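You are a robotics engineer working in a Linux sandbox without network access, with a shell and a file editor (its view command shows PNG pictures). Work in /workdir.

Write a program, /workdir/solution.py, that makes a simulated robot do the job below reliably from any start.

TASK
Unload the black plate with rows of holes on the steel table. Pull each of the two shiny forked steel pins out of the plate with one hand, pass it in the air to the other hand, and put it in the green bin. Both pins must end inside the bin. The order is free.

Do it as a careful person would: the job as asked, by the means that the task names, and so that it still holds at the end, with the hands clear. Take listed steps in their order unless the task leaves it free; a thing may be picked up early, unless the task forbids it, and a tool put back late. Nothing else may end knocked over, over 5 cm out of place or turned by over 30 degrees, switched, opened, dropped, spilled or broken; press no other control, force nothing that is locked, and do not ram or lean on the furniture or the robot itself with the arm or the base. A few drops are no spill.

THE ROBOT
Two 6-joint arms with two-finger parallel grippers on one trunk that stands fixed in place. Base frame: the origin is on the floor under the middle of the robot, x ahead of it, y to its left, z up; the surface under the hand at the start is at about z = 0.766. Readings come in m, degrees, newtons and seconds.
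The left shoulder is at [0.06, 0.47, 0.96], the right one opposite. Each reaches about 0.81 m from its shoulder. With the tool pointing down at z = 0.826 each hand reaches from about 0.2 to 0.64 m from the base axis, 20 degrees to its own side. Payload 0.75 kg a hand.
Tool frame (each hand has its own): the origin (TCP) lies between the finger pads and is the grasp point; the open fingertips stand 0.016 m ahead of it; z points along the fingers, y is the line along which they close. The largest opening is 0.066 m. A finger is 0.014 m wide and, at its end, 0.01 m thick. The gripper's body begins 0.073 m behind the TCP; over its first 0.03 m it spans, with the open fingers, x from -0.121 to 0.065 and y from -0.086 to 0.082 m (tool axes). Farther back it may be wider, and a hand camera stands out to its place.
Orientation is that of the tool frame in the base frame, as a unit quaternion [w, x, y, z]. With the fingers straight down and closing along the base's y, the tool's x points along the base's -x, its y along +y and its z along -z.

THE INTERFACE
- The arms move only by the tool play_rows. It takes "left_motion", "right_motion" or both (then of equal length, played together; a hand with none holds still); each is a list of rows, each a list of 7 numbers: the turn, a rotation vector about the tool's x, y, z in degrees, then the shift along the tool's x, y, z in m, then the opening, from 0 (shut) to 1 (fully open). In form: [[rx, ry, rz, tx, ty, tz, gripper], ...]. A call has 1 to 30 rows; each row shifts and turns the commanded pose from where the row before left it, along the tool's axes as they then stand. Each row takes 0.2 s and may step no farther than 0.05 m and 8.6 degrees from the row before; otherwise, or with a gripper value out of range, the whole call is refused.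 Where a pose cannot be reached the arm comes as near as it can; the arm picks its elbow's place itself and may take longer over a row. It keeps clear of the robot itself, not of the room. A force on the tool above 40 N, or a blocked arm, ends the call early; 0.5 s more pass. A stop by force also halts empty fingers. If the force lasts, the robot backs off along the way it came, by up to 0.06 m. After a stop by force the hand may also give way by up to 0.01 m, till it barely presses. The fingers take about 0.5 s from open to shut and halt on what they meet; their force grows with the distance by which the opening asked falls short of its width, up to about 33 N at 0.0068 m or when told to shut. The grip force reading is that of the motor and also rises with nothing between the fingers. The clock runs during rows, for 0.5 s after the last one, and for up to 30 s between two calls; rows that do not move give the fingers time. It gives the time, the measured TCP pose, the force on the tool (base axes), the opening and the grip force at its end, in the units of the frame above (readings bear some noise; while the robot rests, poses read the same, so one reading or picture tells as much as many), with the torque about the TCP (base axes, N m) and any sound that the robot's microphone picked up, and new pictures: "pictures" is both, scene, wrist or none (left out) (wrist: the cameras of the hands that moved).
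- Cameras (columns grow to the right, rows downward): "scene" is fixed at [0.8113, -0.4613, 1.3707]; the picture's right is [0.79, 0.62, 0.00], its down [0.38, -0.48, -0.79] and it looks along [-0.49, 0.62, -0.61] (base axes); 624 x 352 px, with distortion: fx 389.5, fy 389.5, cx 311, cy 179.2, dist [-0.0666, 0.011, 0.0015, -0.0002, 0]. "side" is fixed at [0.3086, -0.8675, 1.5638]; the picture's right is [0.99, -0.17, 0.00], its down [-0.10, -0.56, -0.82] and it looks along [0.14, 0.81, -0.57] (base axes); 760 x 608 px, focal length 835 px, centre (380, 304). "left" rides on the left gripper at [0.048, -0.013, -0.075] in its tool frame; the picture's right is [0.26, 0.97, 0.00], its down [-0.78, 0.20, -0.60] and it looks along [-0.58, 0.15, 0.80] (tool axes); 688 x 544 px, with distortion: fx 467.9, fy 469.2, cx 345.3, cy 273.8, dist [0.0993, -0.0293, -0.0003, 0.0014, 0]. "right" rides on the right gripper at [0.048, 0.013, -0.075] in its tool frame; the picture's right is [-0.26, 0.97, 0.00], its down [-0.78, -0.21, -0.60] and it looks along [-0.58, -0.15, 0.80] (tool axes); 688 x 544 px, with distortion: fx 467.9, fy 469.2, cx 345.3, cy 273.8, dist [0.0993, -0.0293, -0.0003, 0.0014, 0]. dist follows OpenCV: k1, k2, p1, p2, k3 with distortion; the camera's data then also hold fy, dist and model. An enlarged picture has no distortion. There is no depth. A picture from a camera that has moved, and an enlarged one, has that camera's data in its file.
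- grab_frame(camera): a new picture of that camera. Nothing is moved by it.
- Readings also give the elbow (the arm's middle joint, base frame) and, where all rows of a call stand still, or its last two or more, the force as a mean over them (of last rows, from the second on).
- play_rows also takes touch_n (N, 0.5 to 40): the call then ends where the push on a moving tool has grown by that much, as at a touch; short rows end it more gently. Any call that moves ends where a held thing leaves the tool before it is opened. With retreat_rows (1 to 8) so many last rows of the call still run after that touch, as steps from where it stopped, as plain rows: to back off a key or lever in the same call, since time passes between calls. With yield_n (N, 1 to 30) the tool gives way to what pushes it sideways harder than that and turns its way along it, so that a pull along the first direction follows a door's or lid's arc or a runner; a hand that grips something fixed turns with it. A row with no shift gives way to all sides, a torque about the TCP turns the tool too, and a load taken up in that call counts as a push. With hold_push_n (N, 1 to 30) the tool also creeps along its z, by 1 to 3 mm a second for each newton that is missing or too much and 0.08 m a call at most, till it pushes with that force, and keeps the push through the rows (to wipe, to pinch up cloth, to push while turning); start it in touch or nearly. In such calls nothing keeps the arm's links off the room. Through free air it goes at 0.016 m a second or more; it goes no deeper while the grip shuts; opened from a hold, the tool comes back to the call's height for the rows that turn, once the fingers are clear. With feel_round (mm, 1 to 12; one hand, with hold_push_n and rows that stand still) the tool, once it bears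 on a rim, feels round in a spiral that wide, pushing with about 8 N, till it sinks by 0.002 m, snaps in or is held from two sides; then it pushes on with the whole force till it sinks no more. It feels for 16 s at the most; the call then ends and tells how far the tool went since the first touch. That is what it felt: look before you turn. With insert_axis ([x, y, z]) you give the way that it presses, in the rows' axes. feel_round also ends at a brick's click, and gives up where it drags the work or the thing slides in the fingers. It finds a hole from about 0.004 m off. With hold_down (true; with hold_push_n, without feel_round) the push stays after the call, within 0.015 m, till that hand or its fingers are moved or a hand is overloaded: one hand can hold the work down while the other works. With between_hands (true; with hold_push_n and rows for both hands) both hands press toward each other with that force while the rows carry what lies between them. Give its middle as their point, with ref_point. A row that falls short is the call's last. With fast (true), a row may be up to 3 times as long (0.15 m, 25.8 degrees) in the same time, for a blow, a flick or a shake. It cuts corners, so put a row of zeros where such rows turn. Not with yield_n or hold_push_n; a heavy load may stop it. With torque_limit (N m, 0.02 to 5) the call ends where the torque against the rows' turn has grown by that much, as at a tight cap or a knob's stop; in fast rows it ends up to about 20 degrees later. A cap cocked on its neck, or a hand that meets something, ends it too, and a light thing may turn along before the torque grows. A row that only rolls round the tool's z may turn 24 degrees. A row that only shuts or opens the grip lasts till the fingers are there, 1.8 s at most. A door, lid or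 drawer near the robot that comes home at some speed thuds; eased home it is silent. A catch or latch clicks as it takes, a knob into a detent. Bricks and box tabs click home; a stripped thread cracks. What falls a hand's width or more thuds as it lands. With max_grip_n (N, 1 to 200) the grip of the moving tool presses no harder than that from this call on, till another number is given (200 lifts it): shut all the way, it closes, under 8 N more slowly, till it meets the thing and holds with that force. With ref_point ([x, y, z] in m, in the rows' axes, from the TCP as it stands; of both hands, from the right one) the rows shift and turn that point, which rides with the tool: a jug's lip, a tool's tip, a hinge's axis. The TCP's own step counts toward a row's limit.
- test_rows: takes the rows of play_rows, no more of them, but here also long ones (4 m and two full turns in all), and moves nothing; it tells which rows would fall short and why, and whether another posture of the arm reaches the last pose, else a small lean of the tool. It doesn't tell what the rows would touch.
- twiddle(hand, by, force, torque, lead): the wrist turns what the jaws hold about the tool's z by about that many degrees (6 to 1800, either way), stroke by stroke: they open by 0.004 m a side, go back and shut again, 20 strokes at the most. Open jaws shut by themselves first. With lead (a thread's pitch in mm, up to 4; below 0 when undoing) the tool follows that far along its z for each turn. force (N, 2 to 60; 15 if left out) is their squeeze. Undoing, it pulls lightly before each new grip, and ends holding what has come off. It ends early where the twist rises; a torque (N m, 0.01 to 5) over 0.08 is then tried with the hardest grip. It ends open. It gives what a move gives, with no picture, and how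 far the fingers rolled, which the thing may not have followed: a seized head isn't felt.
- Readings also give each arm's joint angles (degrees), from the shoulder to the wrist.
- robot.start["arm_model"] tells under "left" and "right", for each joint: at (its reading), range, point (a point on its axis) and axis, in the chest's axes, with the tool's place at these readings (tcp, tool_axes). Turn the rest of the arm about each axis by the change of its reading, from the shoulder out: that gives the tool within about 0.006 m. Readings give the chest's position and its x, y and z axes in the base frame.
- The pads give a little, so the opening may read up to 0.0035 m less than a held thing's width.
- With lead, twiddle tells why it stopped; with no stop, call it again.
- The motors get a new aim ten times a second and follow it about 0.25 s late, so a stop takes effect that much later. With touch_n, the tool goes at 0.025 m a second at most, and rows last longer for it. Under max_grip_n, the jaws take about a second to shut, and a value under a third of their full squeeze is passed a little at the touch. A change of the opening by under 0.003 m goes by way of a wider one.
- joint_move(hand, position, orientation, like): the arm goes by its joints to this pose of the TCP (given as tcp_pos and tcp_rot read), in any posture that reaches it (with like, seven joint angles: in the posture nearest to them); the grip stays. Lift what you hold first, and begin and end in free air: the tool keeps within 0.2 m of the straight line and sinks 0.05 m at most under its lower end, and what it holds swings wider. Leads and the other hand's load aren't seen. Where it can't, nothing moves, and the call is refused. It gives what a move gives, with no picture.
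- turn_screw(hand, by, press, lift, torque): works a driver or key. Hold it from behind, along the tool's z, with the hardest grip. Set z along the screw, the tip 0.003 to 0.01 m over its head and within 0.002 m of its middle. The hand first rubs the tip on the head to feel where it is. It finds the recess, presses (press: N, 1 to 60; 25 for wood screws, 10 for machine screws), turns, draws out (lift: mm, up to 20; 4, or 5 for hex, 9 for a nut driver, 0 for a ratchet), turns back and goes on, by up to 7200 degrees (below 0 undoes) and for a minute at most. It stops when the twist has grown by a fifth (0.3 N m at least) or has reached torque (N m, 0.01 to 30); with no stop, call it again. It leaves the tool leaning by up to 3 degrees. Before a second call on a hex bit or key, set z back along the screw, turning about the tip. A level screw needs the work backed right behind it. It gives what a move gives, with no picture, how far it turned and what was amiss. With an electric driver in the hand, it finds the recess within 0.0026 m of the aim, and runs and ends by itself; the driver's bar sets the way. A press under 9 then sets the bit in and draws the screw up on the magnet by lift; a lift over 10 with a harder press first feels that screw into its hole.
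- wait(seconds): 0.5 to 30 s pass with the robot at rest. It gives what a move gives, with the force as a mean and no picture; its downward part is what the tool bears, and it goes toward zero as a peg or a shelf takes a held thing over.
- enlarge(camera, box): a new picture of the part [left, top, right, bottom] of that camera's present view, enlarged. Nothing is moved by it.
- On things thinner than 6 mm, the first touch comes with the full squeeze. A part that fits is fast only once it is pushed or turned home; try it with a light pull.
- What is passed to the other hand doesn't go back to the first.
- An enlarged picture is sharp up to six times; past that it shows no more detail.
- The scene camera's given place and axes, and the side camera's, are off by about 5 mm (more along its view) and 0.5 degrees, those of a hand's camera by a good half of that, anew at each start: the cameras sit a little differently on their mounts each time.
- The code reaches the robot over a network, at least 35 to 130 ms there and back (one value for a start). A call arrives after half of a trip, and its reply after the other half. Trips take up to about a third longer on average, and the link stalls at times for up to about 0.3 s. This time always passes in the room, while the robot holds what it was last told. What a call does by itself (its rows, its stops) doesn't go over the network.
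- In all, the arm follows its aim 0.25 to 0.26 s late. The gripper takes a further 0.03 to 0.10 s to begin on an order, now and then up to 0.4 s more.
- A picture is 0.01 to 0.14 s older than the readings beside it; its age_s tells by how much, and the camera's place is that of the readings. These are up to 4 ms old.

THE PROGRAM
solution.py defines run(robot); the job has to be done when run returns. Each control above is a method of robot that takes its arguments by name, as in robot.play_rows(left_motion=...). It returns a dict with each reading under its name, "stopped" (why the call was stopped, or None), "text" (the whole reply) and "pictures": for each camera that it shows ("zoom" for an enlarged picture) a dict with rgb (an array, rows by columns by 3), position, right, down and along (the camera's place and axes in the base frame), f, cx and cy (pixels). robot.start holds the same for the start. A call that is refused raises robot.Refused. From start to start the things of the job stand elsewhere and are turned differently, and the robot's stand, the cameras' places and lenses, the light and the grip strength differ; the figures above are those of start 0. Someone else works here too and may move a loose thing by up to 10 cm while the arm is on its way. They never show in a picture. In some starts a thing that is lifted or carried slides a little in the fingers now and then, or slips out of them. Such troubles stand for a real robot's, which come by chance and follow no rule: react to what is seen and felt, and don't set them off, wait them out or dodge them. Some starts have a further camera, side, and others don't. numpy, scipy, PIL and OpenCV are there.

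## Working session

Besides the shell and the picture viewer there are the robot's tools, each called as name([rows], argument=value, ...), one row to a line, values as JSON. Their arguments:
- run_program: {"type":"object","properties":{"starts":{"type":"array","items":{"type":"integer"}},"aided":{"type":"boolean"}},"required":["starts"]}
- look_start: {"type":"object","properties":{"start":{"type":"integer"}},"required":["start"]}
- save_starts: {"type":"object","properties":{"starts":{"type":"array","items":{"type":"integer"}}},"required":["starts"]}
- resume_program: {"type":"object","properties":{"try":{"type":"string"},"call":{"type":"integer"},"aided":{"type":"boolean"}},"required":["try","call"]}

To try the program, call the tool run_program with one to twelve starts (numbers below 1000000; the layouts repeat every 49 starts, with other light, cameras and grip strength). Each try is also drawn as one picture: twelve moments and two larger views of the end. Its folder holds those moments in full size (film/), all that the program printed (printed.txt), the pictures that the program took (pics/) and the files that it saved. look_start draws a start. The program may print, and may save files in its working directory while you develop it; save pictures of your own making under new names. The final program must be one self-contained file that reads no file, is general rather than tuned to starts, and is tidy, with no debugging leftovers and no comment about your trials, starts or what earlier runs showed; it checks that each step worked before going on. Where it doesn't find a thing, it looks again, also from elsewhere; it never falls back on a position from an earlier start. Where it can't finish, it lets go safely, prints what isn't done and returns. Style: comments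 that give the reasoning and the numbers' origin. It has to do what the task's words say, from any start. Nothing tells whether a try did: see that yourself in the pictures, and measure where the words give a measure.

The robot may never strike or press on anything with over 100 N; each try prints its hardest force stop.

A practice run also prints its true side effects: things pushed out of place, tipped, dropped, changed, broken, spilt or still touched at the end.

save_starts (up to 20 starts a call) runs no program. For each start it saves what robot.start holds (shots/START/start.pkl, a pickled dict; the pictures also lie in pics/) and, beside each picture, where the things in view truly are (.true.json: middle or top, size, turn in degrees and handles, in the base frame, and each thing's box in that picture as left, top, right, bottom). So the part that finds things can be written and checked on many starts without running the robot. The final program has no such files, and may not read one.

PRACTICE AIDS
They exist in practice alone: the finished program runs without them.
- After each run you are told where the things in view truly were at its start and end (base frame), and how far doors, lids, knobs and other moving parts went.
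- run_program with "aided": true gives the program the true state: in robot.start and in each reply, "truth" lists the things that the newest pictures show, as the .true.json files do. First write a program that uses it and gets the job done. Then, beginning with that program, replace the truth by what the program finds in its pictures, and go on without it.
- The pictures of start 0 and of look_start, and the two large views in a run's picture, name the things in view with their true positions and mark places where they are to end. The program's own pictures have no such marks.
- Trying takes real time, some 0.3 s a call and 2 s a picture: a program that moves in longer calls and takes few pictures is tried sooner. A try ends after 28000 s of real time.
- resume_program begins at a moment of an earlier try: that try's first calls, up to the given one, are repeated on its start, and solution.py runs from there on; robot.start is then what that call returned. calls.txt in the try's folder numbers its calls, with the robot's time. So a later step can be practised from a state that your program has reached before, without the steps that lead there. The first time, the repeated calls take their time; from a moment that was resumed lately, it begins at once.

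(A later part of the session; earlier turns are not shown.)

View /workdir/tmp/m.png

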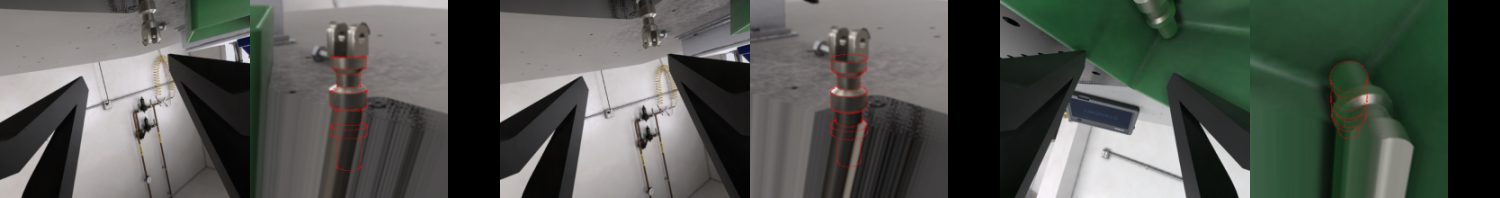

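```bash
cd /workdir; wc -l src/*.py; cat build.sh; cat src/a_head.py src/b_see.py
```

```text
   97 src/a_head.py
  337 src/b_see.py
  168 src/c_arm.py
  241 src/d_plan.py
  346 src/e_job.py
   93 src/z_debug.py
 1282 total
#!/bin/bash
# build.sh final | debug [noside] [rig]
cd /workdir
cat src/a_head.py <(echo; echo) src/b_see.py src/c_arm.py src/d_plan.py src/e_job.py > see.py
cp see.py solution.py
if [ "$1" != final ]; then cat src/z_debug.py >> solution.py; echo "_MODE = '$*'" >> solution.py; fi
python3 -c "import solution" && wc -l see.py
"""Unload the two forked pins from the black plate into the green bin.

The right hand pulls each pin out by its fork and holds it upright over the plate; the left
hand, which alone reaches the bin, takes it by the flange and lays it in the bin.

The arms' readings can be centimetres off the truth, but a hand's camera is fixed to its
fingers. So every grip is steered by fitting the pin's outline in that hand's own picture.
Lengths are in m and angles in degrees, in the base frame unless a comment says otherwise.
"""
from contextlib import suppress
from functools import partial
from itertools import count, product
from typing import NamedTuple

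import cv2
import numpy as np
from scipy.ndimage import gaussian_filter, grey_erosion
from scipy.optimize import differential_evolution, minimize
from scipy.spatial.transform import Rotation

AHEAD, _, UP = np.eye(3)

# Sizes of the things, measured in calibrated pictures.
TABLE_Z, PLATE_Z, RIM_Z = 0.750, 0.766, 0.810
PLATE_HALF = np.array([0.165, 0.220])
BIN_HALF = np.array([0.065, 0.095])
PIN_LENGTH, PIN_RADIUS = 0.068, 0.009
SEATED_Z = TABLE_Z + PIN_LENGTH / 2  # of the middle of a pin that stands in its hole
# The pin's turned outline as (height over its foot, radius): shank, flange, neck, collar,
# neck and the base of the fork. The prongs are left out, since they may face any way.
PIN_PROFILE = np.array([
    (0, 0), (0, 6), (16.4, 6), (16.4, 9), (20.5, 9), (22.1, 6.6), (28.9, 6.6), (30.2, 8.7),
    (38, 8.7), (40.2, 5.5), (46.2, 5.5), (49.2, 8.3), (54.2, 8.3), (54.2, 0)]) / 1000
# Stretches of that outline: all of it, what stands out of the plate, and what hangs free
# below the fingers that hold the fork.
WHOLE, ABOVE_PLATE, BELOW_FORK = (0.0, 0.068), (0.017, 0.068), (0.0, 0.042)
# An upright pin matches 0.43 to 0.75 of its outline, and clutter up to about 0.35. A lying pin
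# mirrors the ground, which blurs its outline: it may match as little as 0.25.
UPRIGHT_MATCH, LYING_MATCH = 0.38, 0.25


class Failed(Exception):
    """A step did not work."""


class Pin(NamedTuple):
    mid: np.ndarray
    axis: np.ndarray  # from the foot to the fork
    score: float = 0.0  # the share of its outline that a picture bore out

    def point(self, height):
        return self.mid + (height - PIN_LENGTH / 2) * self.axis

    @property
    def standing(self):
        return self.axis[2] > np.cos(np.radians(20))  # 12 of play in its hole, 6 of misreading

    @property
    def seen(self):
        return self.score > (UPRIGHT_MATCH if self.standing else LYING_MATCH)

    @property
    def at_rest(self):
        """Whether it stands, or lies level or with one end up on the plate's edge."""
        low = self.mid[2] - (PIN_LENGTH / 2 if self.standing else PIN_RADIUS)
        on_ground = TABLE_Z - 0.028 < low < PLATE_Z + 0.028  # a hand sees heights that far off
        return on_ground and (self.standing or abs(self.axis[2]) < np.sin(np.radians(22)))


class Place(NamedTuple):
    """Where a thing stands on the table."""
    xy: np.ndarray
    yaw: float

    def to_base(self, xy, z):
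        return turn(UP, self.yaw) @ [*xy, 0] + [*self.xy, z]

    def to_own(self, points):
        return (points - [*self.xy, 0]) @ turn(UP, self.yaw)


def unit(v):
    return v / np.linalg.norm(v, axis=-1, keepdims=True)


def turn(axis, degrees):
    return Rotation.from_rotvec(np.multiply(axis, degrees), degrees=True).as_matrix()


def across(axis, hint):
    """Two unit vectors square to the axis and to each other, the first nearest the hint."""
    first = unit(hint - (hint @ axis) * axis)
    return first, np.cross(axis, first)


def grid(*values):
    return np.array(list(product(*values)), float)
# ---------------------------------------------------------------- seeing

def project(picture, points):
    """The pixels of these points, and whether each is in the picture."""
    ray = points - picture["position"]
    depth = np.maximum(ray @ picture["along"], 1e-3)
    x, y = ray @ picture["right"] / depth, ray @ picture["down"] / depth
    k1, k2, p1, p2, k3 = picture.get("dist", np.zeros(5))
    r2 = np.minimum(x * x + y * y, 2.0)  # farther out the lens formula folds back
    gain = 1 + r2 * (k1 + r2 * (k2 + r2 * k3))
    u = picture["cx"] + picture["f"] * (x * gain + 2 * p1 * x * y + p2 * (r2 + 2 * x * x))
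    v = picture["cy"] + picture.get("fy", picture["f"]) * (
        y * gain + 2 * p2 * x * y + p1 * (r2 + 2 * y * y))
    rows, columns = picture["rgb"].shape[:2]
    seen = (r2 < 2.0) & (u > 2) & (u < columns - 3) & (v > 2) & (v < rows - 3)
    return np.stack([u, v], -1).astype(np.float32), seen


class View:
    """A picture laid out on a square of a plane: `step` m a pixel, columns along `hint`."""

    def __init__(self, picture, centre, normal, hint, half, step):
        self.eye, self.centre, self.normal, self.step = picture["position"], centre, normal, step
        self.u, self.v = across(normal, hint)
        self.size = round(half / step)
        ticks = np.arange(-self.size, self.size + 1)
        self.points = self.point(np.stack(np.meshgrid(ticks, ticks), -1) + self.size)
        pixels, self.seen = project(picture, self.points)
        # Blur by about one of the view's pixels, and at least enough to calm the grain.
        blur = max(0.7, 0.8 * step * picture["f"] / np.linalg.norm(centre - self.eye))
        smooth = cv2.GaussianBlur(picture["rgb"].astype(np.float32), (0, 0), blur)
        self.rgb = cv2.remap(smooth, pixels, None, cv2.INTER_CUBIC, None, cv2.BORDER_REPLICATE)

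    def point(self, pixel):
        return self.centre + (pixel - self.size) * self.step @ np.array([self.u, self.v])

    def pixel(self, points):
        ray = points - self.eye
        ray = ray * ((self.centre - self.eye) @ self.normal / (ray @ self.normal))[..., None]
        return (self.eye + ray - self.centre) @ np.c_[self.u, self.v] / self.step + self.size

    def slopes(self):
        """The gradient of each colour, by ratio, so that the exposure does not matter."""
        level = np.log(np.maximum(self.rgb, 0) + 20)
        slope = cv2.Sobel(level, -1, 1, 0) + 1j * cv2.Sobel(level, -1, 0, 1)
        return slope / 8 * self.seen[..., None]

    def edges(self, blur):
        """Thin edges as vectors of twice their direction, of length 1 on a clear edge.

        Steel mirrors its surroundings, so neither the sign nor the strength of an edge can be
        foretold. With doubled angles, a matching edge counts 1 and clutter cancels out.
        """
        doubled = (self.slopes() ** 2).mean(2)
        strength, angle = np.sqrt(np.abs(doubled)), np.angle(doubled) / 2
        here = np.indices(strength.shape)[::-1].transpose(1, 2, 0)
        ahead = np.dstack([np.cos(angle), np.sin(angle)])
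        for side in (ahead, -ahead):
            beside = cv2.remap(strength, (here + side).astype(np.float32), None, cv2.INTER_LINEAR)
            doubled *= strength >= beside
        doubled /= strength ** 2 + 0.015 ** 2  # 1.5 % a pixel is about the grain
        field = np.dstack([doubled.real, doubled.imag]) * blur * np.sqrt(2 * np.pi)
        return cv2.GaussianBlur(field.astype(np.float32), (0, 0), blur)

    def crossings(self):
        """How dense edges are that differ in direction within a few pixels, from 0 to 1."""
        slope = self.slopes().mean(2)
        doubled = slope ** 2 / (np.abs(slope) ** 2 + 0.08 ** 2)  # the table's grain is weaker
        return gaussian_filter(np.abs(doubled), 2.5) - np.abs(gaussian_filter(doubled, 2.5))

    def marks(self, outline, pin):
        """Where the outline lies in this view, and the edge vectors that it should meet."""
        axes = np.array([*across(pin.axis, self.eye - pin.mid), pin.axis])
        points, tangents = pin.point(0) + outline[0] @ axes, outline[1] @ axes
        pixels = self.pixel(points)
        along = self.pixel(points + 1e-4 * tangents) - pixels
        length = np.linalg.norm(along, axis=1) + 1e-9
        wanted = (along[:, 1] - 1j * along[:, 0]) ** 2 / length / length.sum()
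        return pixels, np.c_[wanted.real, wanted.imag]


def best_shift(field, pixels, wanted, reach):
    """Slide marks over a field by up to `reach` pixels: the best match and its shift."""
    cells = np.round(pixels).astype(int)
    low = cells.min(0)
    size = cells.max(0) - low + 1
    stamp = np.zeros((size[1], size[0], 2), np.float32)
    np.add.at(stamp, tuple((cells - low).T[::-1]), wanted)
    crop = np.c_[np.eye(2), reach - low]
    window = cv2.warpAffine(field, crop, tuple(size + 2 * reach), flags=cv2.INTER_NEAREST)
    _, score, _, where = cv2.minMaxLoc(cv2.matchTemplate(window, stamp, cv2.TM_CCORR))
    return score, np.array(where) - reach


def pin_outline(pin, eye, stretch):
    """Points 1 mm apart on the pin's rims and contours that the eye sees, with tangents.

    They are in the pin's axes: x toward the eye, z along the pin from its foot.
    """
    gap = 0.001
    eye_z = (eye - pin.point(0)) @ pin.axis
    eye_x = np.linalg.norm(eye - pin.point(eye_z))
    points, tangents = [], []
    for (z0, r0), (z1, r1) in zip(PIN_PROFILE[1:-1], PIN_PROFILE[2:]):
        a = np.linspace(0, 2 * np.pi, int(2 * np.pi * r0 / gap), endpoint=False)
        points.append(np.c_[r0 * np.cos(a), r0 * np.sin(a), z0 + 0 * a])
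        tangents.append(np.c_[-np.sin(a), np.cos(a), 0 * a])
        # The line of sight grazes a cone where the cone's normal is square to it.
        cosine = (r0 + (r1 - r0) / (z1 - z0) * (eye_z - z0)) / eye_x if z1 > z0 else 1
        for side in (1, -1) if abs(cosine) < 1 else ():
            out = np.array([cosine, side * np.sqrt(1 - cosine ** 2), 0])
            line = (r1 - r0) * out + (z1 - z0) * UP
            steps = int(np.linalg.norm(line) / gap)
            points.append(r0 * out + z0 * UP + np.outer((np.arange(steps) + 0.5) / steps, line))
            tangents.append(np.tile(unit(line), (steps, 1)))
    points, tangents = np.vstack(points), np.vstack(tangents)
    sight = unit([eye_x, 0, eye_z] - points)[:, None] * (gap * np.r_[0.5, 1:30])[:, None]
    x, y, z = (points[:, None] + sight).T
    hidden = (np.hypot(x, y) < np.interp(z, *PIN_PROFILE.T, 0, 0) - gap / 10).any(0)
    keep = ~hidden & (points[:, 2] >= stretch[0]) & (points[:, 2] <= stretch[1])
    return points[keep], tangents[keep]


def cone(axis, swing):
    """The directions within `swing` degrees of this one, in the coarse fit's steps."""
    turns = grid(*[range(-swing, swing + 1, 5)] * 2)
    turns = turns[np.hypot(*turns.T) <= swing] @ across(axis, np.eye(3)[np.abs(axis).argmin()])
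    return turn(turns, 1) @ axis


def fit_pin(picture, mid, axes, stretch, reach):
    """The pin that best fits the picture, within `reach` m of `mid` and near one of the axes.

    The picture's edges fix it sideways, and its known size gives the distance.
    """
    eye = picture["position"]
    distance, sight = np.linalg.norm(mid - eye), unit(mid - eye)
    step = max(0.0006, distance / picture["f"])

    # Coarse: distances 6 % apart and turns 5 degrees apart keep the ends within the blur.
    view = View(picture, mid, sight, picture["right"], PIN_LENGTH + reach, step)
    field, found = view.edges(1.4), []
    depths = np.linspace(-reach, reach, 2 * round(reach / distance / 0.06 + 0.2) + 1) + distance
    for axis in axes:
        outline = pin_outline(Pin(mid, axis), eye, stretch)
        for depth in depths:
            marks = view.marks(outline, Pin(eye + depth * sight, axis))
            score, shift = best_shift(field, *marks, round(reach / step))
            found.append(Pin(eye + depth * unit(view.point(view.size + shift) - eye), axis, score))

    # Coarse scores are rough and a cluttered place may lead, so several places are polished.
    # One that is 5 cm from the expected place has to match by 0.1 better to rank the same.
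    found.sort(key=lambda pin: 40 * np.sum((pin.mid - mid) ** 2) - pin.score)
    places, chosen = view.pixel(np.array([pin.mid for pin in found])) * step, []
    for index, place in enumerate(places):
        if len(chosen) < 6 and (np.linalg.norm(places[chosen] - place, axis=1) < 0.005).sum() < 2:
            chosen.append(index)
    return max((polish(picture, found[i], stretch) for i in chosen), key=lambda pin: pin.score)


def polish(picture, pin, stretch):
    """Climb from a coarse fit to the nearest best one."""
    eye = picture["position"]
    distance, sight = np.linalg.norm(pin.mid - eye), unit(pin.mid - eye)
    step = max(0.0004, 0.8 * distance / picture["f"])
    view = View(picture, pin.mid, sight, pin.axis, 0.8 * PIN_LENGTH, step)
    # One unit of each of the five freedoms moves the outline's ends by about a pixel.
    angle = step / 0.025
    shifts = np.array([step * view.u, step * view.v, angle * distance * sight])
    turns = np.array([angle * sight, 2 * angle * view.v])

    def moved(x):
        return Pin(pin.mid + x[:3] @ shifts, Rotation.from_rotvec(x[3:] @ turns).apply(pin.axis))

    def misfit(x, field, outline):
        pixels, wanted = view.marks(outline, moved(x))
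        met = cv2.remap(field, pixels[None].astype(np.float32), None, cv2.INTER_LINEAR)
        return -(met[0] * wanted).sum()

    x = np.zeros(5)
    for blur in (2.0, 1.2):
        simplex = x + 1.5 * np.vstack([np.zeros(5), np.eye(5)])
        result = minimize(misfit, x, (view.edges(blur), pin_outline(moved(x), eye, stretch)),
                          "Nelder-Mead", bounds=[(-8, 8)] * 5,
                          options={"initial_simplex": simplex, "xatol": 0.1, "fatol": 1e-3})
        x = result.x
    # Seen from straight above, a standing pin is all rings, which any hole in the plate matches.
    pin = moved(x)
    from_above = pin.standing and -pin.axis @ sight > np.cos(np.radians(20))
    return pin._replace(score=0.0 if from_above else -result.fun)


def scan_for_pins(picture, centre, half):
    """Yield the pins, standing or lying, that the picture shows in a square about the centre.

    Turned steel is dense in edges that cross, while the plate and the bin have straight ones.
    So the busiest patches of a pin's size are tried in turn. That density also tells a lying
    pin (0.2 to 0.3) from clutter that matches its outline as well (under 0.15).
    """
    def patch(size, middle, heading, width=PIN_RADIUS):
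        rows, columns = np.indices((size, size))
        own = (columns - middle[0] + 1j * (rows - middle[1])) / heading / 1000
        return 1.0 * (np.abs(own.real) < PIN_LENGTH / 2) * (np.abs(own.imag) < width)

    headings = np.exp(1j * np.radians(np.arange(0, 180, 15)))
    stamps, untried = [patch(71, (35, 35), heading) for heading in headings], 1
    for _ in range(4):
        view = View(picture, centre, UP, AHEAD, half + PIN_LENGTH / 2, 0.001)
        busy = view.crossings()
        rating = np.array([cv2.filter2D(busy * untried, -1, stamp) for stamp in stamps])
        best, *middle = np.unravel_index(rating.argmax(), rating.shape)
        spot = view.point(np.array(middle[::-1]))
        upright = spot + (view.eye - spot) * (SEATED_Z - spot[2]) / (view.eye - spot)[2]
        fits = [fit_pin(picture, upright, cone(UP, 10), ABOVE_PLATE, 0.025),
                fit_pin(picture, spot, turn(UP, grid(range(0, 360, 5))) @ AHEAD, WHOLE, 0.02)]
        pin = max(fits, key=lambda fit: fit.score * fit.at_rest)
        foot, top = view.pixel(np.array([pin.point(0), pin.point(PIN_LENGTH)]))
        covered = patch(len(busy), (foot + top) / 2, unit(top - foot) @ [1, 1j])
        dense = (busy * covered).sum() / stamps[0].sum() > 0.16
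        if pin.seen and pin.at_rest and (dense or pin.standing):
            yield pin
            picture = painted_out(picture, pin)
        else:
            untried *= 1 - patch(len(busy), middle[::-1], headings[best], PIN_RADIUS + 0.004)


def painted_out(picture, pin):
    """The picture without this pin, so that a fit does not slide onto it from its neighbour."""
    ends = project(picture, np.array([pin.point(0.004), pin.point(PIN_LENGTH - 0.004)]))[0]
    width = 2 * PIN_RADIUS * picture["f"] / np.linalg.norm(pin.mid - picture["position"])
    mask = np.zeros(picture["rgb"].shape[:2], np.uint8)
    cv2.line(mask, *np.round(ends).astype(int).tolist(), 1, round(width))
    return {**picture, "rgb": cv2.inpaint(np.array(picture["rgb"]), mask, 3, cv2.INPAINT_TELEA)}


def blacked_out(picture, solids):
    """The picture with these convex solids, each given by points, painted black."""
    rgb = np.array(picture["rgb"])
    for points in solids:
        cv2.fillConvexPoly(rgb, cv2.convexHull(project(picture, points)[0].astype(np.int32)), 0)
    return {**picture, "rgb": rgb}


def apart(pin, others, distance):
    return all(np.linalg.norm((pin.mid - other.mid)[:2]) > distance for other in others)


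def table_view(picture, z, step):
    """The picture laid out level over all that the arms reach; columns along x, rows along y."""
    return View(picture, np.array([0.5, 0.0, z]), UP, AHEAD, 0.6, step)


def find_plate(pictures):
    """The place of the dark rectangle of the plate's size, or None.

    Only its border is matched, since lamps are mirrored in its face.
    """
    field = 0
    for picture in pictures:
        view = table_view(picture, (TABLE_Z + PLATE_Z) / 2, 0.003)
        slope = view.slopes().mean(2)
        slope /= np.abs(slope) + 0.1  # 10 % a pixel counts half: shading counts for little
        field = field + np.dstack([slope.real, slope.imag]).astype(np.float32)
    field = cv2.GaussianBlur(field / len(pictures), (0, 0), 2.0)
    t = np.linspace(-1, 1, 120)
    border = np.vstack([np.c_[t * 0 + s, t][:, ::k] for s in (1, -1) for k in (1, -1)])
    outward = np.trunc(border) / len(border)
    found = []
    for yaw in np.arange(-90, 90, 1.5):
        spin = turn(UP, yaw)[:2, :2].T
        pixels = border * PLATE_HALF @ spin / view.step + view.size
        score, shift = best_shift(field, pixels, outward @ spin, round(0.4 / view.step))
        found.append((score, Place(view.point(view.size + shift)[:2], yaw)))
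    score, place = max(found, key=lambda item: item[0])
    return place if score > 0.14 else None  # the plate rates 0.2 to 0.36, clutter about 0.1


def bin_evidence(view):
    """Each pixel's vote: 1 if green, -0.5 if it shows the bare table, else 0 (it may hide it).

    The table's vote is the weaker one, since bright things in front look much like it.
    """
    red, green, blue = view.rgb.transpose(2, 0, 1)
    is_green = (green > 1.25 * red + 4) & (green > 1.15 * blue + 4)
    brightness = view.rgb.min(2)
    is_table = ~is_green & (brightness > 90) & (blue < 1.2 * red)
    return ((is_green - 0.5 * is_table) * view.seen).astype(np.float32)


def lies_in_bin(picture, pin):
    """Whether it is bare steel with green on both sides. Its place alone is not sure enough."""
    half = PIN_PROFILE[-1, 0] / 2  # without the prongs, between which the floor shows
    view = View(picture, pin.point(half), UP, pin.axis, half, 0.002)
    green = bin_evidence(view) > 0
    one, _, other = (part.mean() for part in np.array_split(green, 3))
    return not pin.standing and green[view.size].mean() < 0.35 and min(one, other) > 0.1


def find_bin(sightings, known=None):
    """The bin's place from (picture, how far off it may be in m) pairs, or None.

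    Each picture rates every place by the votes inside the bin's silhouette, and may be shifted
    at a price that goes by its own error. A known place only settles what they leave open.
    """
    step, yaws = 0.004, np.arange(-90, 90, 4)
    cell = (100 * step) ** 2  # ratings are in cm2 of the picture explained
    views = [table_view(picture, RIM_Z, step) for picture, _ in sightings]
    votes = [bin_evidence(view) for view in views]
    grid = views[0].points
    green = cv2.blur(sum(np.maximum(vote, 0) for vote in votes), (30, 30))
    if green.max() * 30 ** 2 * cell < 25:  # a tenth of the bin
        return None
    near = grid[np.unravel_index(green.argmax(), green.shape)][:2]
    corners = np.array(list(product((1, -1), (1, -1)))) * BIN_HALF
    shifts = np.arange(-15, 16) * step
    for _ in range(2):  # the silhouette depends a little on the place
        rating = np.zeros((len(yaws), *green.shape))
        for view, vote, (_, error) in zip(views, votes, sightings):
            inside = []
            for yaw in yaws:
                box = [Place(near, yaw).to_base(c, z) for c in corners for z in (TABLE_Z, RIM_Z)]
                hull = view.pixel(np.array(box)) - view.pixel(np.array([*near, RIM_Z])) + 50
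                stamp = np.zeros((101, 101), np.float32)
                cv2.fillConvexPoly(stamp, cv2.convexHull(np.round(hull).astype(np.int32)), cell)
                inside.append(cv2.filter2D(vote, -1, stamp, borderType=cv2.BORDER_CONSTANT))
            price = -3 * (shifts / error) ** 2
            loss = grey_erosion(-np.array(inside), structure=price[None, :, None])
            rating -= grey_erosion(loss, structure=price[None, None, :])
        if known is not None:
            moved = ((grid[..., :2] - known.xy) ** 2).sum(2) / 0.015 ** 2
            turned = (((yaws - known.yaw + 90) % 180 - 90) / 5) ** 2
            rating -= np.minimum(3 * (moved + turned[:, None, None]), 15)
        best, row, column = np.unravel_index(rating.argmax(), rating.shape)
        near = grid[row, column, :2]
    return Place(near, float(yaws[best]))
```

```bash
cd /workdir; cat src/c_arm.py src/d_plan.py
```

```text
# ---------------------------------------------------------------- moving
#
# A pose is six numbers: the TCP's x, y and z, then three turns away from pointing straight
# down. Tilt swings the fingers outward in the arm's own plane, lean swings them sideways, and
# roll turns the hand about them. Most functions also take many poses, one to a row.

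UPPER_ARM, FOREARM, HAND = 0.3057, 0.300, 0.1997  # between the joints of the arm model
LOWEST_UPPER_ARM = 8.8  # its elevation at the end of the shoulder joint's range
LAST_JOINT = 175  # its range either way
FULL_GAP = 0.066
# Balls (x, y, z, radius in the tool's axes) that wrap the hand: the fingers' rail, the block
# on its back, the camera, and the wrist. Then those of one finger, from its gripping face.
HAND_BALLS = np.array([
    (0, -0.06, -0.098, 0.028), (0, 0, -0.098, 0.028), (0, 0.06, -0.098, 0.028),
    (-0.05, 0, -0.1, 0.025), (-0.095, 0, -0.1, 0.032), (0.047, 0, -0.085, 0.02),
    (0, 0, -0.15, 0.04), (0, 0, -HAND, 0.04)])
FINGER_BALLS = np.array([
    (0, 0.005, 0.009, 0.007), (0, 0.011, -0.02, 0.012), (0, 0.018, -0.05, 0.018)])


class Blocked(Failed):
    """A move ended early."""


class OutOfReach(Blocked):
    """The arm came as near as it could."""


class Dropped(Failed):
    """The pin is not in the fingers that should hold it."""

    def __init__(self, where, text):
        super().__init__(text)
        self.where = where


def shifted(pose, shift):
    return pose + np.concatenate([shift, np.zeros_like(shift)], -1)


class Arm:
    def __init__(self, robot, side, readings):
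        self.robot, self.side, self.readings = robot, side, readings
        self.shoulder = np.add(readings["chest position"], readings["arm_model"][side]["point"][1])
        self.aim = self.pose  # rows count from the commanded pose, so it is kept track of
        self.opening = FULL_GAP
        self.pin = None  # the pin that it holds, in the tool's axes
        self.exit = None  # from a tight spot, the pose to go to before any other
        self.other = None  # the other arm

    @property
    def pose(self):
        pos = np.array(self.readings[f"{self.side}_tcp_pos"])
        axes = Rotation.from_quat(np.roll(self.readings[f"{self.side}_tcp_rot"], -1)).as_matrix()
        angles = Rotation.from_matrix(self.upright(pos).T @ axes).as_euler("YXZ", degrees=True)
        return np.r_[pos, angles * [-1, 1, 1]]

    @property
    def gap(self):
        return self.readings[f"{self.side}_finger_gap"]

    def upright(self, pos):
        """The tool's axes when it points down and closes square to the arm's plane."""
        offset = pos - self.shoulder
        bearing = np.degrees(np.arctan2(offset[..., 1:2], offset[..., :1]))
        return turn(UP, bearing) * [-1, 1, -1]

    def axes(self, pose):
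        swing = Rotation.from_euler("YXZ", pose[..., 3:] * [-1, 1, 1], degrees=True)
        return self.upright(pose[..., :3]) @ swing.as_matrix()

    def held_pin(self):
        axes = self.axes(self.pose)
        return Pin(self.pose[:3] + axes @ self.pin.mid, axes @ self.pin.axis)

    def note_held(self, pin):
        """Remember how this pin sits in the fingers, which centre it and square it up."""
        axes = self.axes(self.pose) * [1, 0, 1]
        self.pin = Pin((pin.mid - self.pose[:3]) @ axes, unit(pin.axis @ axes))

    def joints(self, poses):
        """The wrist, the elbow, and the reach to spare (1 is ample, 0 is none) at each pose."""
        x, y, z = self.axes(poses).transpose(2, 0, 1)
        wrist = poses[:, :3] - HAND * z
        offset = wrist - self.shoulder
        span = np.linalg.norm(offset, axis=1, keepdims=True)
        cosine = (UPPER_ARM ** 2 + span ** 2 - FOREARM ** 2) / (2 * UPPER_ARM * span)
        rise = np.arcsin(offset[:, 2:] / span) + np.arccos(np.minimum(cosine, 1))
        outward = unit(offset * [1, 1, 0])
        elbow = self.shoulder + UPPER_ARM * (np.cos(rise) * outward + np.sin(rise) * UP)
        # The wrist's hinge is square to forearm and hand. It must be well bent to lean, and the
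        # last joint, which counts from it, takes up the twist that leaning brings.
        hinge = np.cross(unit(wrist - elbow), z)
        bend = (hinge * np.cross(UP, outward)).sum(1)
        lean, roll = poses[:, 4:].T
        twist = np.degrees(np.arctan2((hinge * x).sum(1), (hinge * y).sum(1))) - roll
        spare = [(UPPER_ARM + FOREARM - span[:, 0]) / 0.015,
                 (np.degrees(rise[:, 0]) - LOWEST_UPPER_ARM) / 3,
                 np.where(np.abs(lean) > 1.5, bend / 0.3, 1),
                 (LAST_JOINT - np.abs(roll + (twist + 90) % 180 - 90)) / 8]
        return wrist, elbow, np.min(spare, 0)

    def move(self, *poses, speed=0.15):
        """Go through these poses on straight lines, and come to rest at the last."""
        rows = []
        for pose in poses:
            # A row lasts 0.2 s and may turn 8.6 degrees; 7 keeps clear of that limit.
            for steps in count(int(np.linalg.norm((pose - self.aim)[:3]) / (0.2 * speed)) + 1):
                way = np.linspace(self.aim, pose, steps + 1)
                axes = Rotation.from_matrix(self.axes(way))
                turns = (axes[:-1].inv() * axes[1:]).as_rotvec(degrees=True)
                if np.linalg.norm(turns, axis=1).max() < 7:
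                    break
            rows += np.c_[turns, axes[:-1].inv().apply(np.diff(way[:, :3], axis=0))].tolist()
            self.aim = pose
        self.play(rows + [[0.0] * 6] * 2)

    def set_gap(self, gap):
        self.opening = gap
        if gap > 0:
            self.pin = None
        self.play([[0.0] * 6])

    def grasp(self, pin):
        self.set_gap(0)
        self.note_held(pin)

    def touch_down(self):
        """Creep along the fingers till they bear lightly on the ground: up to 5 cm in 3 s."""
        with suppress(Blocked):
            self.play([[0.0] * 6] * 15, hold_push_n=3)
        self.anchor()

    def play(self, rows, **options):
        rows = [row + [self.opening / FULL_GAP] for row in rows]
        for first in range(0, len(rows), 30):
            options[f"{self.side}_motion"] = rows[first:first + 30]
            reply = self.robot.play_rows(**options)
            self.readings.update(reply)
            short = "out of reach" in reply["text"]
            if short:
                self.anchor()
            if reply["stopped"]:  # this makes the measured poses of both the commanded ones
                self.aim, self.other.aim = self.pose, self.other.pose
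            self.check_hold()
            if reply["stopped"]:
                raise Blocked(f"the {self.side} arm was stopped")
            if short:
                raise OutOfReach(f"the {self.side} arm fell short")

    def anchor(self):
        """Command the measured pose, when creeping or falling short has left the aim unknown."""
        pos, rot, joints = (self.readings[f"{self.side}_{name}"]
                            for name in ("tcp_pos", "tcp_rot", "joint angles"))
        with suppress(self.robot.Refused):
            self.robot.joint_move(hand=self.side, position=pos, orientation=rot, like=joints)
        self.aim = self.pose

    def check_hold(self):
        # The pin is 11 to 18 mm thick, and up to 3.5 mm of that sinks into the pads.
        if self.pin is not None and not 0.006 < self.gap < 0.026:
            self.pin = None
            raise Dropped(self.pose[:3], f"the {self.side} hand missed the pin or lost it")

    def look(self):
        return self.robot.grab_frame(camera=self.side)["pictures"][self.side]


# ---------------------------------------------------------------- choosing poses

# The bench buffer overhangs the bin's side of the table. It and the plate are both bolted down,
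# so it is laid out in the plate's axes, as measured in the pictures: its axle's x and z, the
# (from y, to y, radius) of spindle, wheel, boss and motor, and the corners of its base.
BUFFER_AXLE = np.array([0.087, 1.003])
BUFFER_PARTS = [(0.327, 0.52, 0.016), (0.375, 0.415, 0.076), (0.51, 0.57, 0.04), (0.56, 1.2, 0.09)]
BUFFER_BASE = np.array([(-0.205, 0.495, TABLE_Z), (0.325, 1.2, 0.81)])
BARE_TABLE = np.array([(-0.18, -0.30), (0.32, 0.45)])  # where a pin can roll to, in the same axes
BOARD_X, BOARD_Z = 0.19, 0.85  # the front edge of the board that the arms stand on

# Over the middle of the plate, either hand has the reach and the room to turn any way.
OPEN_SPACE = np.array([0.36, 0.0, 0.895])
HOVER_Z = 0.875  # the fingertips clear the rim by 2 cm even when the arm sags
BY_TOUCH = 0.02  # the last stretch to the ground, whose distance a hand sees up to 1 cm wrong
# Heights on the pin to grip it at. The first two keep the two hands' fingers apart.
FORK_GRIP, FLANGE_GRIP, MIDDLE_GRIP = 0.052, 0.016, PIN_LENGTH / 2
# Openings: round a standing pin, and narrower where the fingers come down beside a lying one.
STANDING_GAP, LYING_GAP, RELEASE_GAP = 0.05, 0.04, 0.035
FINGERTIP = np.array([0.007, 0.014, 0.016])  # its outer corner, with a pin in the fingers
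SAME_PIN = 0.06  # two looks may disagree on a pin's place by up to this much
TURN_COST = np.array([1e-3, 1e-3, 4e-4])  # a degree's share of a pose's worth; it settles ties
# In the tool's axes: the hand's camera, and a point that it sees and no finger hides.
CAMERA, CLEAR_VIEW = np.array([0.048, 0, -0.075]), np.array([-0.07, 0, 0.17])


def outside(excess):
    """The distance to a box or drum, from how far a point lies beyond each of its bounds."""
    return np.linalg.norm(np.maximum(excess, 0), axis=-1) + np.minimum(excess.max(-1), 0)


def hovering(pose):
    return np.where(np.arange(6) == 2, HOVER_Z, pose)


def way_in(axes, slope=25):
    """The direction in which a hand with these axes closes in, at least this steeply down.

    It lies 20 degrees from the fingers toward the camera's axis, which keeps the pin in view.
    """
    way = axes @ turn([0, -1, 0], 20)[:, 2]
    way[..., 2] = np.minimum(way[..., 2], -np.sin(np.radians(slope)))
    return unit(way)


def run_up(goal, way):
    """Where a hand sets out from, so that even its first leg goes forward and down."""
    return shifted(goal, 0.03 * UP - 0.13 * way)


def hanging_tilt(own_axis):
    """The tilt at which a pin that lies this way in the tool's axes hangs foot down."""
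    return np.degrees(np.arctan2(-own_axis[..., 0], -own_axis[..., 2]))


def can_hang(own_axis):
    """Whether it can hang so between the hands: beyond level, their bodies would meet."""
    return (hanging_tilt(own_axis) > 25) & (hanging_tilt(own_axis) < 98)


class Landing(NamedTuple):
    """How the fingers come down round a lying pin."""
    pose: np.ndarray  # from which they go on by touch
    gap: float
    worth: float  # 1 at best, and useless from 0 down


class Room:
    """What stands around the hands, and the poses that keep clear of it."""

    def __init__(self):
        self.plate = self.bin = None
        self.waiting = []  # the seated pins whose turn has not come
        self.tried = []  # the poses in which a hand has come down on a lying pin

    def on_table(self, point):
        own = self.plate.to_own(point)[:2]
        return (own > BARE_TABLE[0]).all() and (own < BARE_TABLE[1]).all()

    def buffer(self):
        """Points on the rims of each of the buffer's parts, with 1 cm added all round."""
        ring = (turn(UP, grid(range(0, 360, 30))) @ AHEAD)[:, :2]
        return [np.array([self.plate.to_base((x, y), z) for y in (first - 0.01, last + 0.01)
                          for x, z in BUFFER_AXLE + (radius + 0.01) * ring])
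                for first, last, radius in BUFFER_PARTS]

    def is_free(self, pin):
        """Whether a pin is neither in the bin, nor off the table, nor waiting for its turn."""
        if not pin.standing:
            return self.on_table(pin.mid) and self.beyond_walls(pin.mid) > 0
        on_plate = outside(np.abs(self.plate.to_own(pin.mid)[:2]) - PLATE_HALF) < 0.02
        return on_plate and apart(pin, self.waiting, SAME_PIN)

    def ease(self, arm, poses, gap=None):
        """How safe each pose is: 1 with all margins kept, 0 at a touch or at the end of reach."""
        low = [FINGER_BALLS, FINGER_BALLS * [1, -1, 1, 1]]  # these may come down to the table
        if arm.pin is not None:
            low.append([[*arm.pin.point(height), PIN_RADIUS] for height in (0.009, 0.034, 0.059)])
        balls = np.vstack([HAND_BALLS, *low])
        spread = np.zeros((len(balls), 3))
        spread[len(HAND_BALLS):, 1] = np.sign(np.vstack(low)[:, 1]) / 2
        in_tool = balls[:, :3] + np.multiply.outer(arm.gap if gap is None else gap, spread)
        wrist, elbow, spare = arm.joints(poses)
        hand = poses[:, None, :3] + in_tool @ arm.axes(poses).transpose(0, 2, 1)
        centres = np.hstack([hand, np.linspace(wrist, elbow, 6, axis=1)[:, 1:]])
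        radii = np.r_[balls[:, 3], [0.035] * 5]
        margins = [spare]

        def keep(margin, *excess):
            distance = outside(np.dstack(excess))
            margins.append((distance - radii[:distance.shape[1]]).min(1) / margin)

        # The buffer gets the widest margin, since it is only known from the fixed cameras.
        own, height = self.plate.to_own(centres), centres[..., 2]
        off_axle = np.linalg.norm(own[..., ::2] - BUFFER_AXLE, axis=2)
        for first, last, radius in BUFFER_PARTS:
            keep(0.055, first - own[..., 1], own[..., 1] - last, off_axle - radius)
        keep(0.03, np.maximum(BUFFER_BASE[0] - own, own - BUFFER_BASE[1]))
        keep(0.03, centres[..., 0] - BOARD_X, height - BOARD_Z)
        keep(0.015, height[:, :len(HAND_BALLS)] - PLATE_Z)
        if self.bin is not None:
            keep(0.028, np.abs(self.beyond_walls(centres)), height - RIM_Z)
        for pin in self.waiting:
            off_axis = np.linalg.norm((centres - pin.mid)[..., :2], axis=2)
            keep(0.028, off_axis - PIN_RADIUS, height - TABLE_Z - PIN_LENGTH)
        return np.minimum(np.min(margins, 0), 1)

    def beyond_walls(self, points):
        """How far points lie outside the bin, seen from above; below 0 inside it."""
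        return outside(np.abs(self.bin.to_own(points)[..., :2]) - BIN_HALF)

    def route(self, arm, goal):
        """The poses on the way to the goal: through the open space if that is clearly safer.

        There the hand does not lean, so its wrist can pass through straight without flipping.
        """
        first, second = (np.r_[OPEN_SPACE, max(pose[3], 15), 0, pose[5]]
                         for pose in (arm.aim, goal))

        def worth(stops):
            way = np.vstack([np.linspace(a, b, 15) for a, b in zip([arm.aim, *stops], stops)])
            return min(self.ease(arm, way).min(), 0.8) - 0.1 * len(stops)

        return max([goal], [first, goal], [second, goal], [first, second, goal], key=worth)

    def view_pose(self, arm, spot, roll):
        """A safe pose that shows this spot, with about this roll, or None if there is none."""
        poses = grid(*spot[:, None], range(0, 41, 10), range(-45, 46, 15), range(-140, 141, 20))
        back = -arm.axes(poses) @ CLEAR_VIEW
        views = np.vstack([shifted(poses, times * back) for times in (1, 1.3, 1.6)])
        ease = self.ease(arm, views, FULL_GAP) * (views[:, 2] > HOVER_Z + 0.01)
        # From 30 degrees off upright, a standing pin shows its side and the bin most of its floor.
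        slant = np.degrees(np.arccos(-arm.axes(views)[:, 2] @ unit(CLEAR_VIEW - CAMERA)))
        cost = np.linalg.norm(views[:, :3] - spot, axis=1) + ((slant - 30) / 70) ** 2
        cost += np.abs(views[:, 3:] - [0, 0, roll]) @ [3e-4, 1e-3, 7e-4]
        best = np.argmax(ease - cost)
        return views[best] if ease[best] > 0.5 else None

    def side_grip(self, arm, height, tilts, pin):
        """The pose that grips an upright pin at this height, its foot toward the tool's x.

        Earlier tilts are preferred. At the end of its reach, the arm grips with the fingertips.
        """
        poses = grid(*pin.point(height)[:, None], tilts, [0], [0])
        own = pin.axis @ arm.axes(poses)
        poses[:, 5] = np.degrees(np.arctan2(-own[:, 1], -own[:, 0]))
        short = np.repeat([0, 0.003, 0.006], len(poses))
        cost = np.tile(np.linspace(0, 0.1, len(poses)), 3) + 80 * short
        poses = np.tile(poses, (3, 1))
        poses[:, :3] -= short[:, None] * arm.axes(poses)[:, :, 2]
        return poses[np.argmax(self.ease(arm, poses, arm.opening) - cost)]

    def ground_pose(self, arm, point, misfit):
        """The best way to set the fingertips on the ground beside this point of a lying pin.

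        `misfit` tells by how many degrees the pin lies askew of given tool axes. The fingers
        turn it as they shut, but at 55 degrees it is as wide as they can open.
        """
        poses = grid(*point[:, None], range(-20, 61, 5), range(-40, 41, 5), range(-165, 166, 5))
        axes = arm.axes(poses)
        climb, askew = np.abs(axes[:, 2]), misfit(axes) / 55
        # Unless the fingers close level, the lower one lands while the other is still too high.
        # At 28 degrees neither would get below the pin's equator, and the readings may add 6.
        slant = np.degrees(np.arcsin(climb[:, 1])) / 18
        # Over the last 6 cm of its reach, the arm's own friction can read as a 40 N blow.
        span = np.linalg.norm(point - HAND * axes[:, :, 2] - arm.shoulder, axis=1)
        stretch = np.maximum(span - 0.54, 0) / 0.1
        cost = askew ** 2 + slant ** 2 + stretch ** 2 + np.abs(poses[:, 3:]) @ TURN_COST
        for pose in self.tried:  # what has not worked once is unlikely to work the next time
            cost += 0.3 * (np.abs(poses - pose) < [0.04, 0.04, 0.04, 12, 12, 30]).all(1)
        poses[:, :3] -= ((climb @ FINGERTIP - PIN_RADIUS) / climb[:, 2])[:, None] * axes[:, :, 2]
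        useful = cost <= max(cost.min(), 1)
        poses, axes, askew, cost = (each[useful] for each in (poses, axes, askew, cost))
        gaps = LYING_GAP + (FULL_GAP - LYING_GAP) * askew
        above = shifted(poses, -BY_TOUCH * axes[:, :, 2])
        way = [poses, *np.linspace(above, run_up(above, way_in(axes)), 4)]
        worth = np.min([self.ease(arm, stop, gaps) for stop in way], 0) * np.maximum(1 - cost, 0)
        best = worth.argmax()
        return Landing(above[best], gaps[best], worth[best])

    def top_grip(self, arm, height, pin):
        """How to grip a lying pin at this height; at the fork, so that it can be passed on."""
        def misfit(axes):
            own = pin.axis @ axes
            askew, end_on = np.degrees(np.arcsin(np.abs([own[:, 1], own @ unit(CAMERA)])))
            askew = np.hypot(askew, 2 * np.maximum(end_on - 45, 0))  # seen end on, it fits badly
            return np.where(can_hang(own) | (height != FORK_GRIP), askew, 90)

        return self.ground_pose(arm, pin.point(height), misfit)

    def drop_pose(self, arm):
        """Where the hand lets go: low in the bin, and as clear of everything as can be."""
        start, ends = arm.aim, np.array([arm.pin.point(0), arm.pin.point(PIN_LENGTH)])

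        def placed(own):
            return np.c_[own[:, :2] @ turn(UP, self.bin.yaw)[:2, :2].T + self.bin.xy, own[:, 2:]]

        def tips(poses):
            return poses[:, None, :3] + ends @ arm.axes(poses).transpose(0, 2, 1)

        def ease(poses):
            way = [self.ease(arm, start + s * (hovering(poses) - start)) for s in (0.5, 0.75, 1)]
            return np.min([*way, self.ease(arm, poses, RELEASE_GAP),
                           -self.beyond_walls(tips(poses)).max(1) / 0.03,
                           (tips(poses)[..., 2].min(1) - TABLE_Z - PIN_RADIUS) / 0.02], 0)

        def cost(own):
            # Of equally safe poses, the one with the shorter fall and the smaller turn is better.
            poses = placed(own.T)
            turning = np.abs(poses - start)[:, 3:] @ TURN_COST
            return 8 * tips(poses)[..., 2].mean(1) + turning - ease(poses)

        bounds = [*np.outer(BIN_HALF, [-1, 1]), (0.788, 0.83), (-20, 40), (-50, 50), (-120, 120)]
        best = differential_evolution(cost, bounds, popsize=30, maxiter=60, tol=0, seed=0,
                                      polish=False, updating="deferred", vectorized=True)
        pose = placed(best.x[None])
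        if ease(pose) < 0.2:
            raise Failed("the left hand cannot get into the bin safely")
        return pose[0]
```

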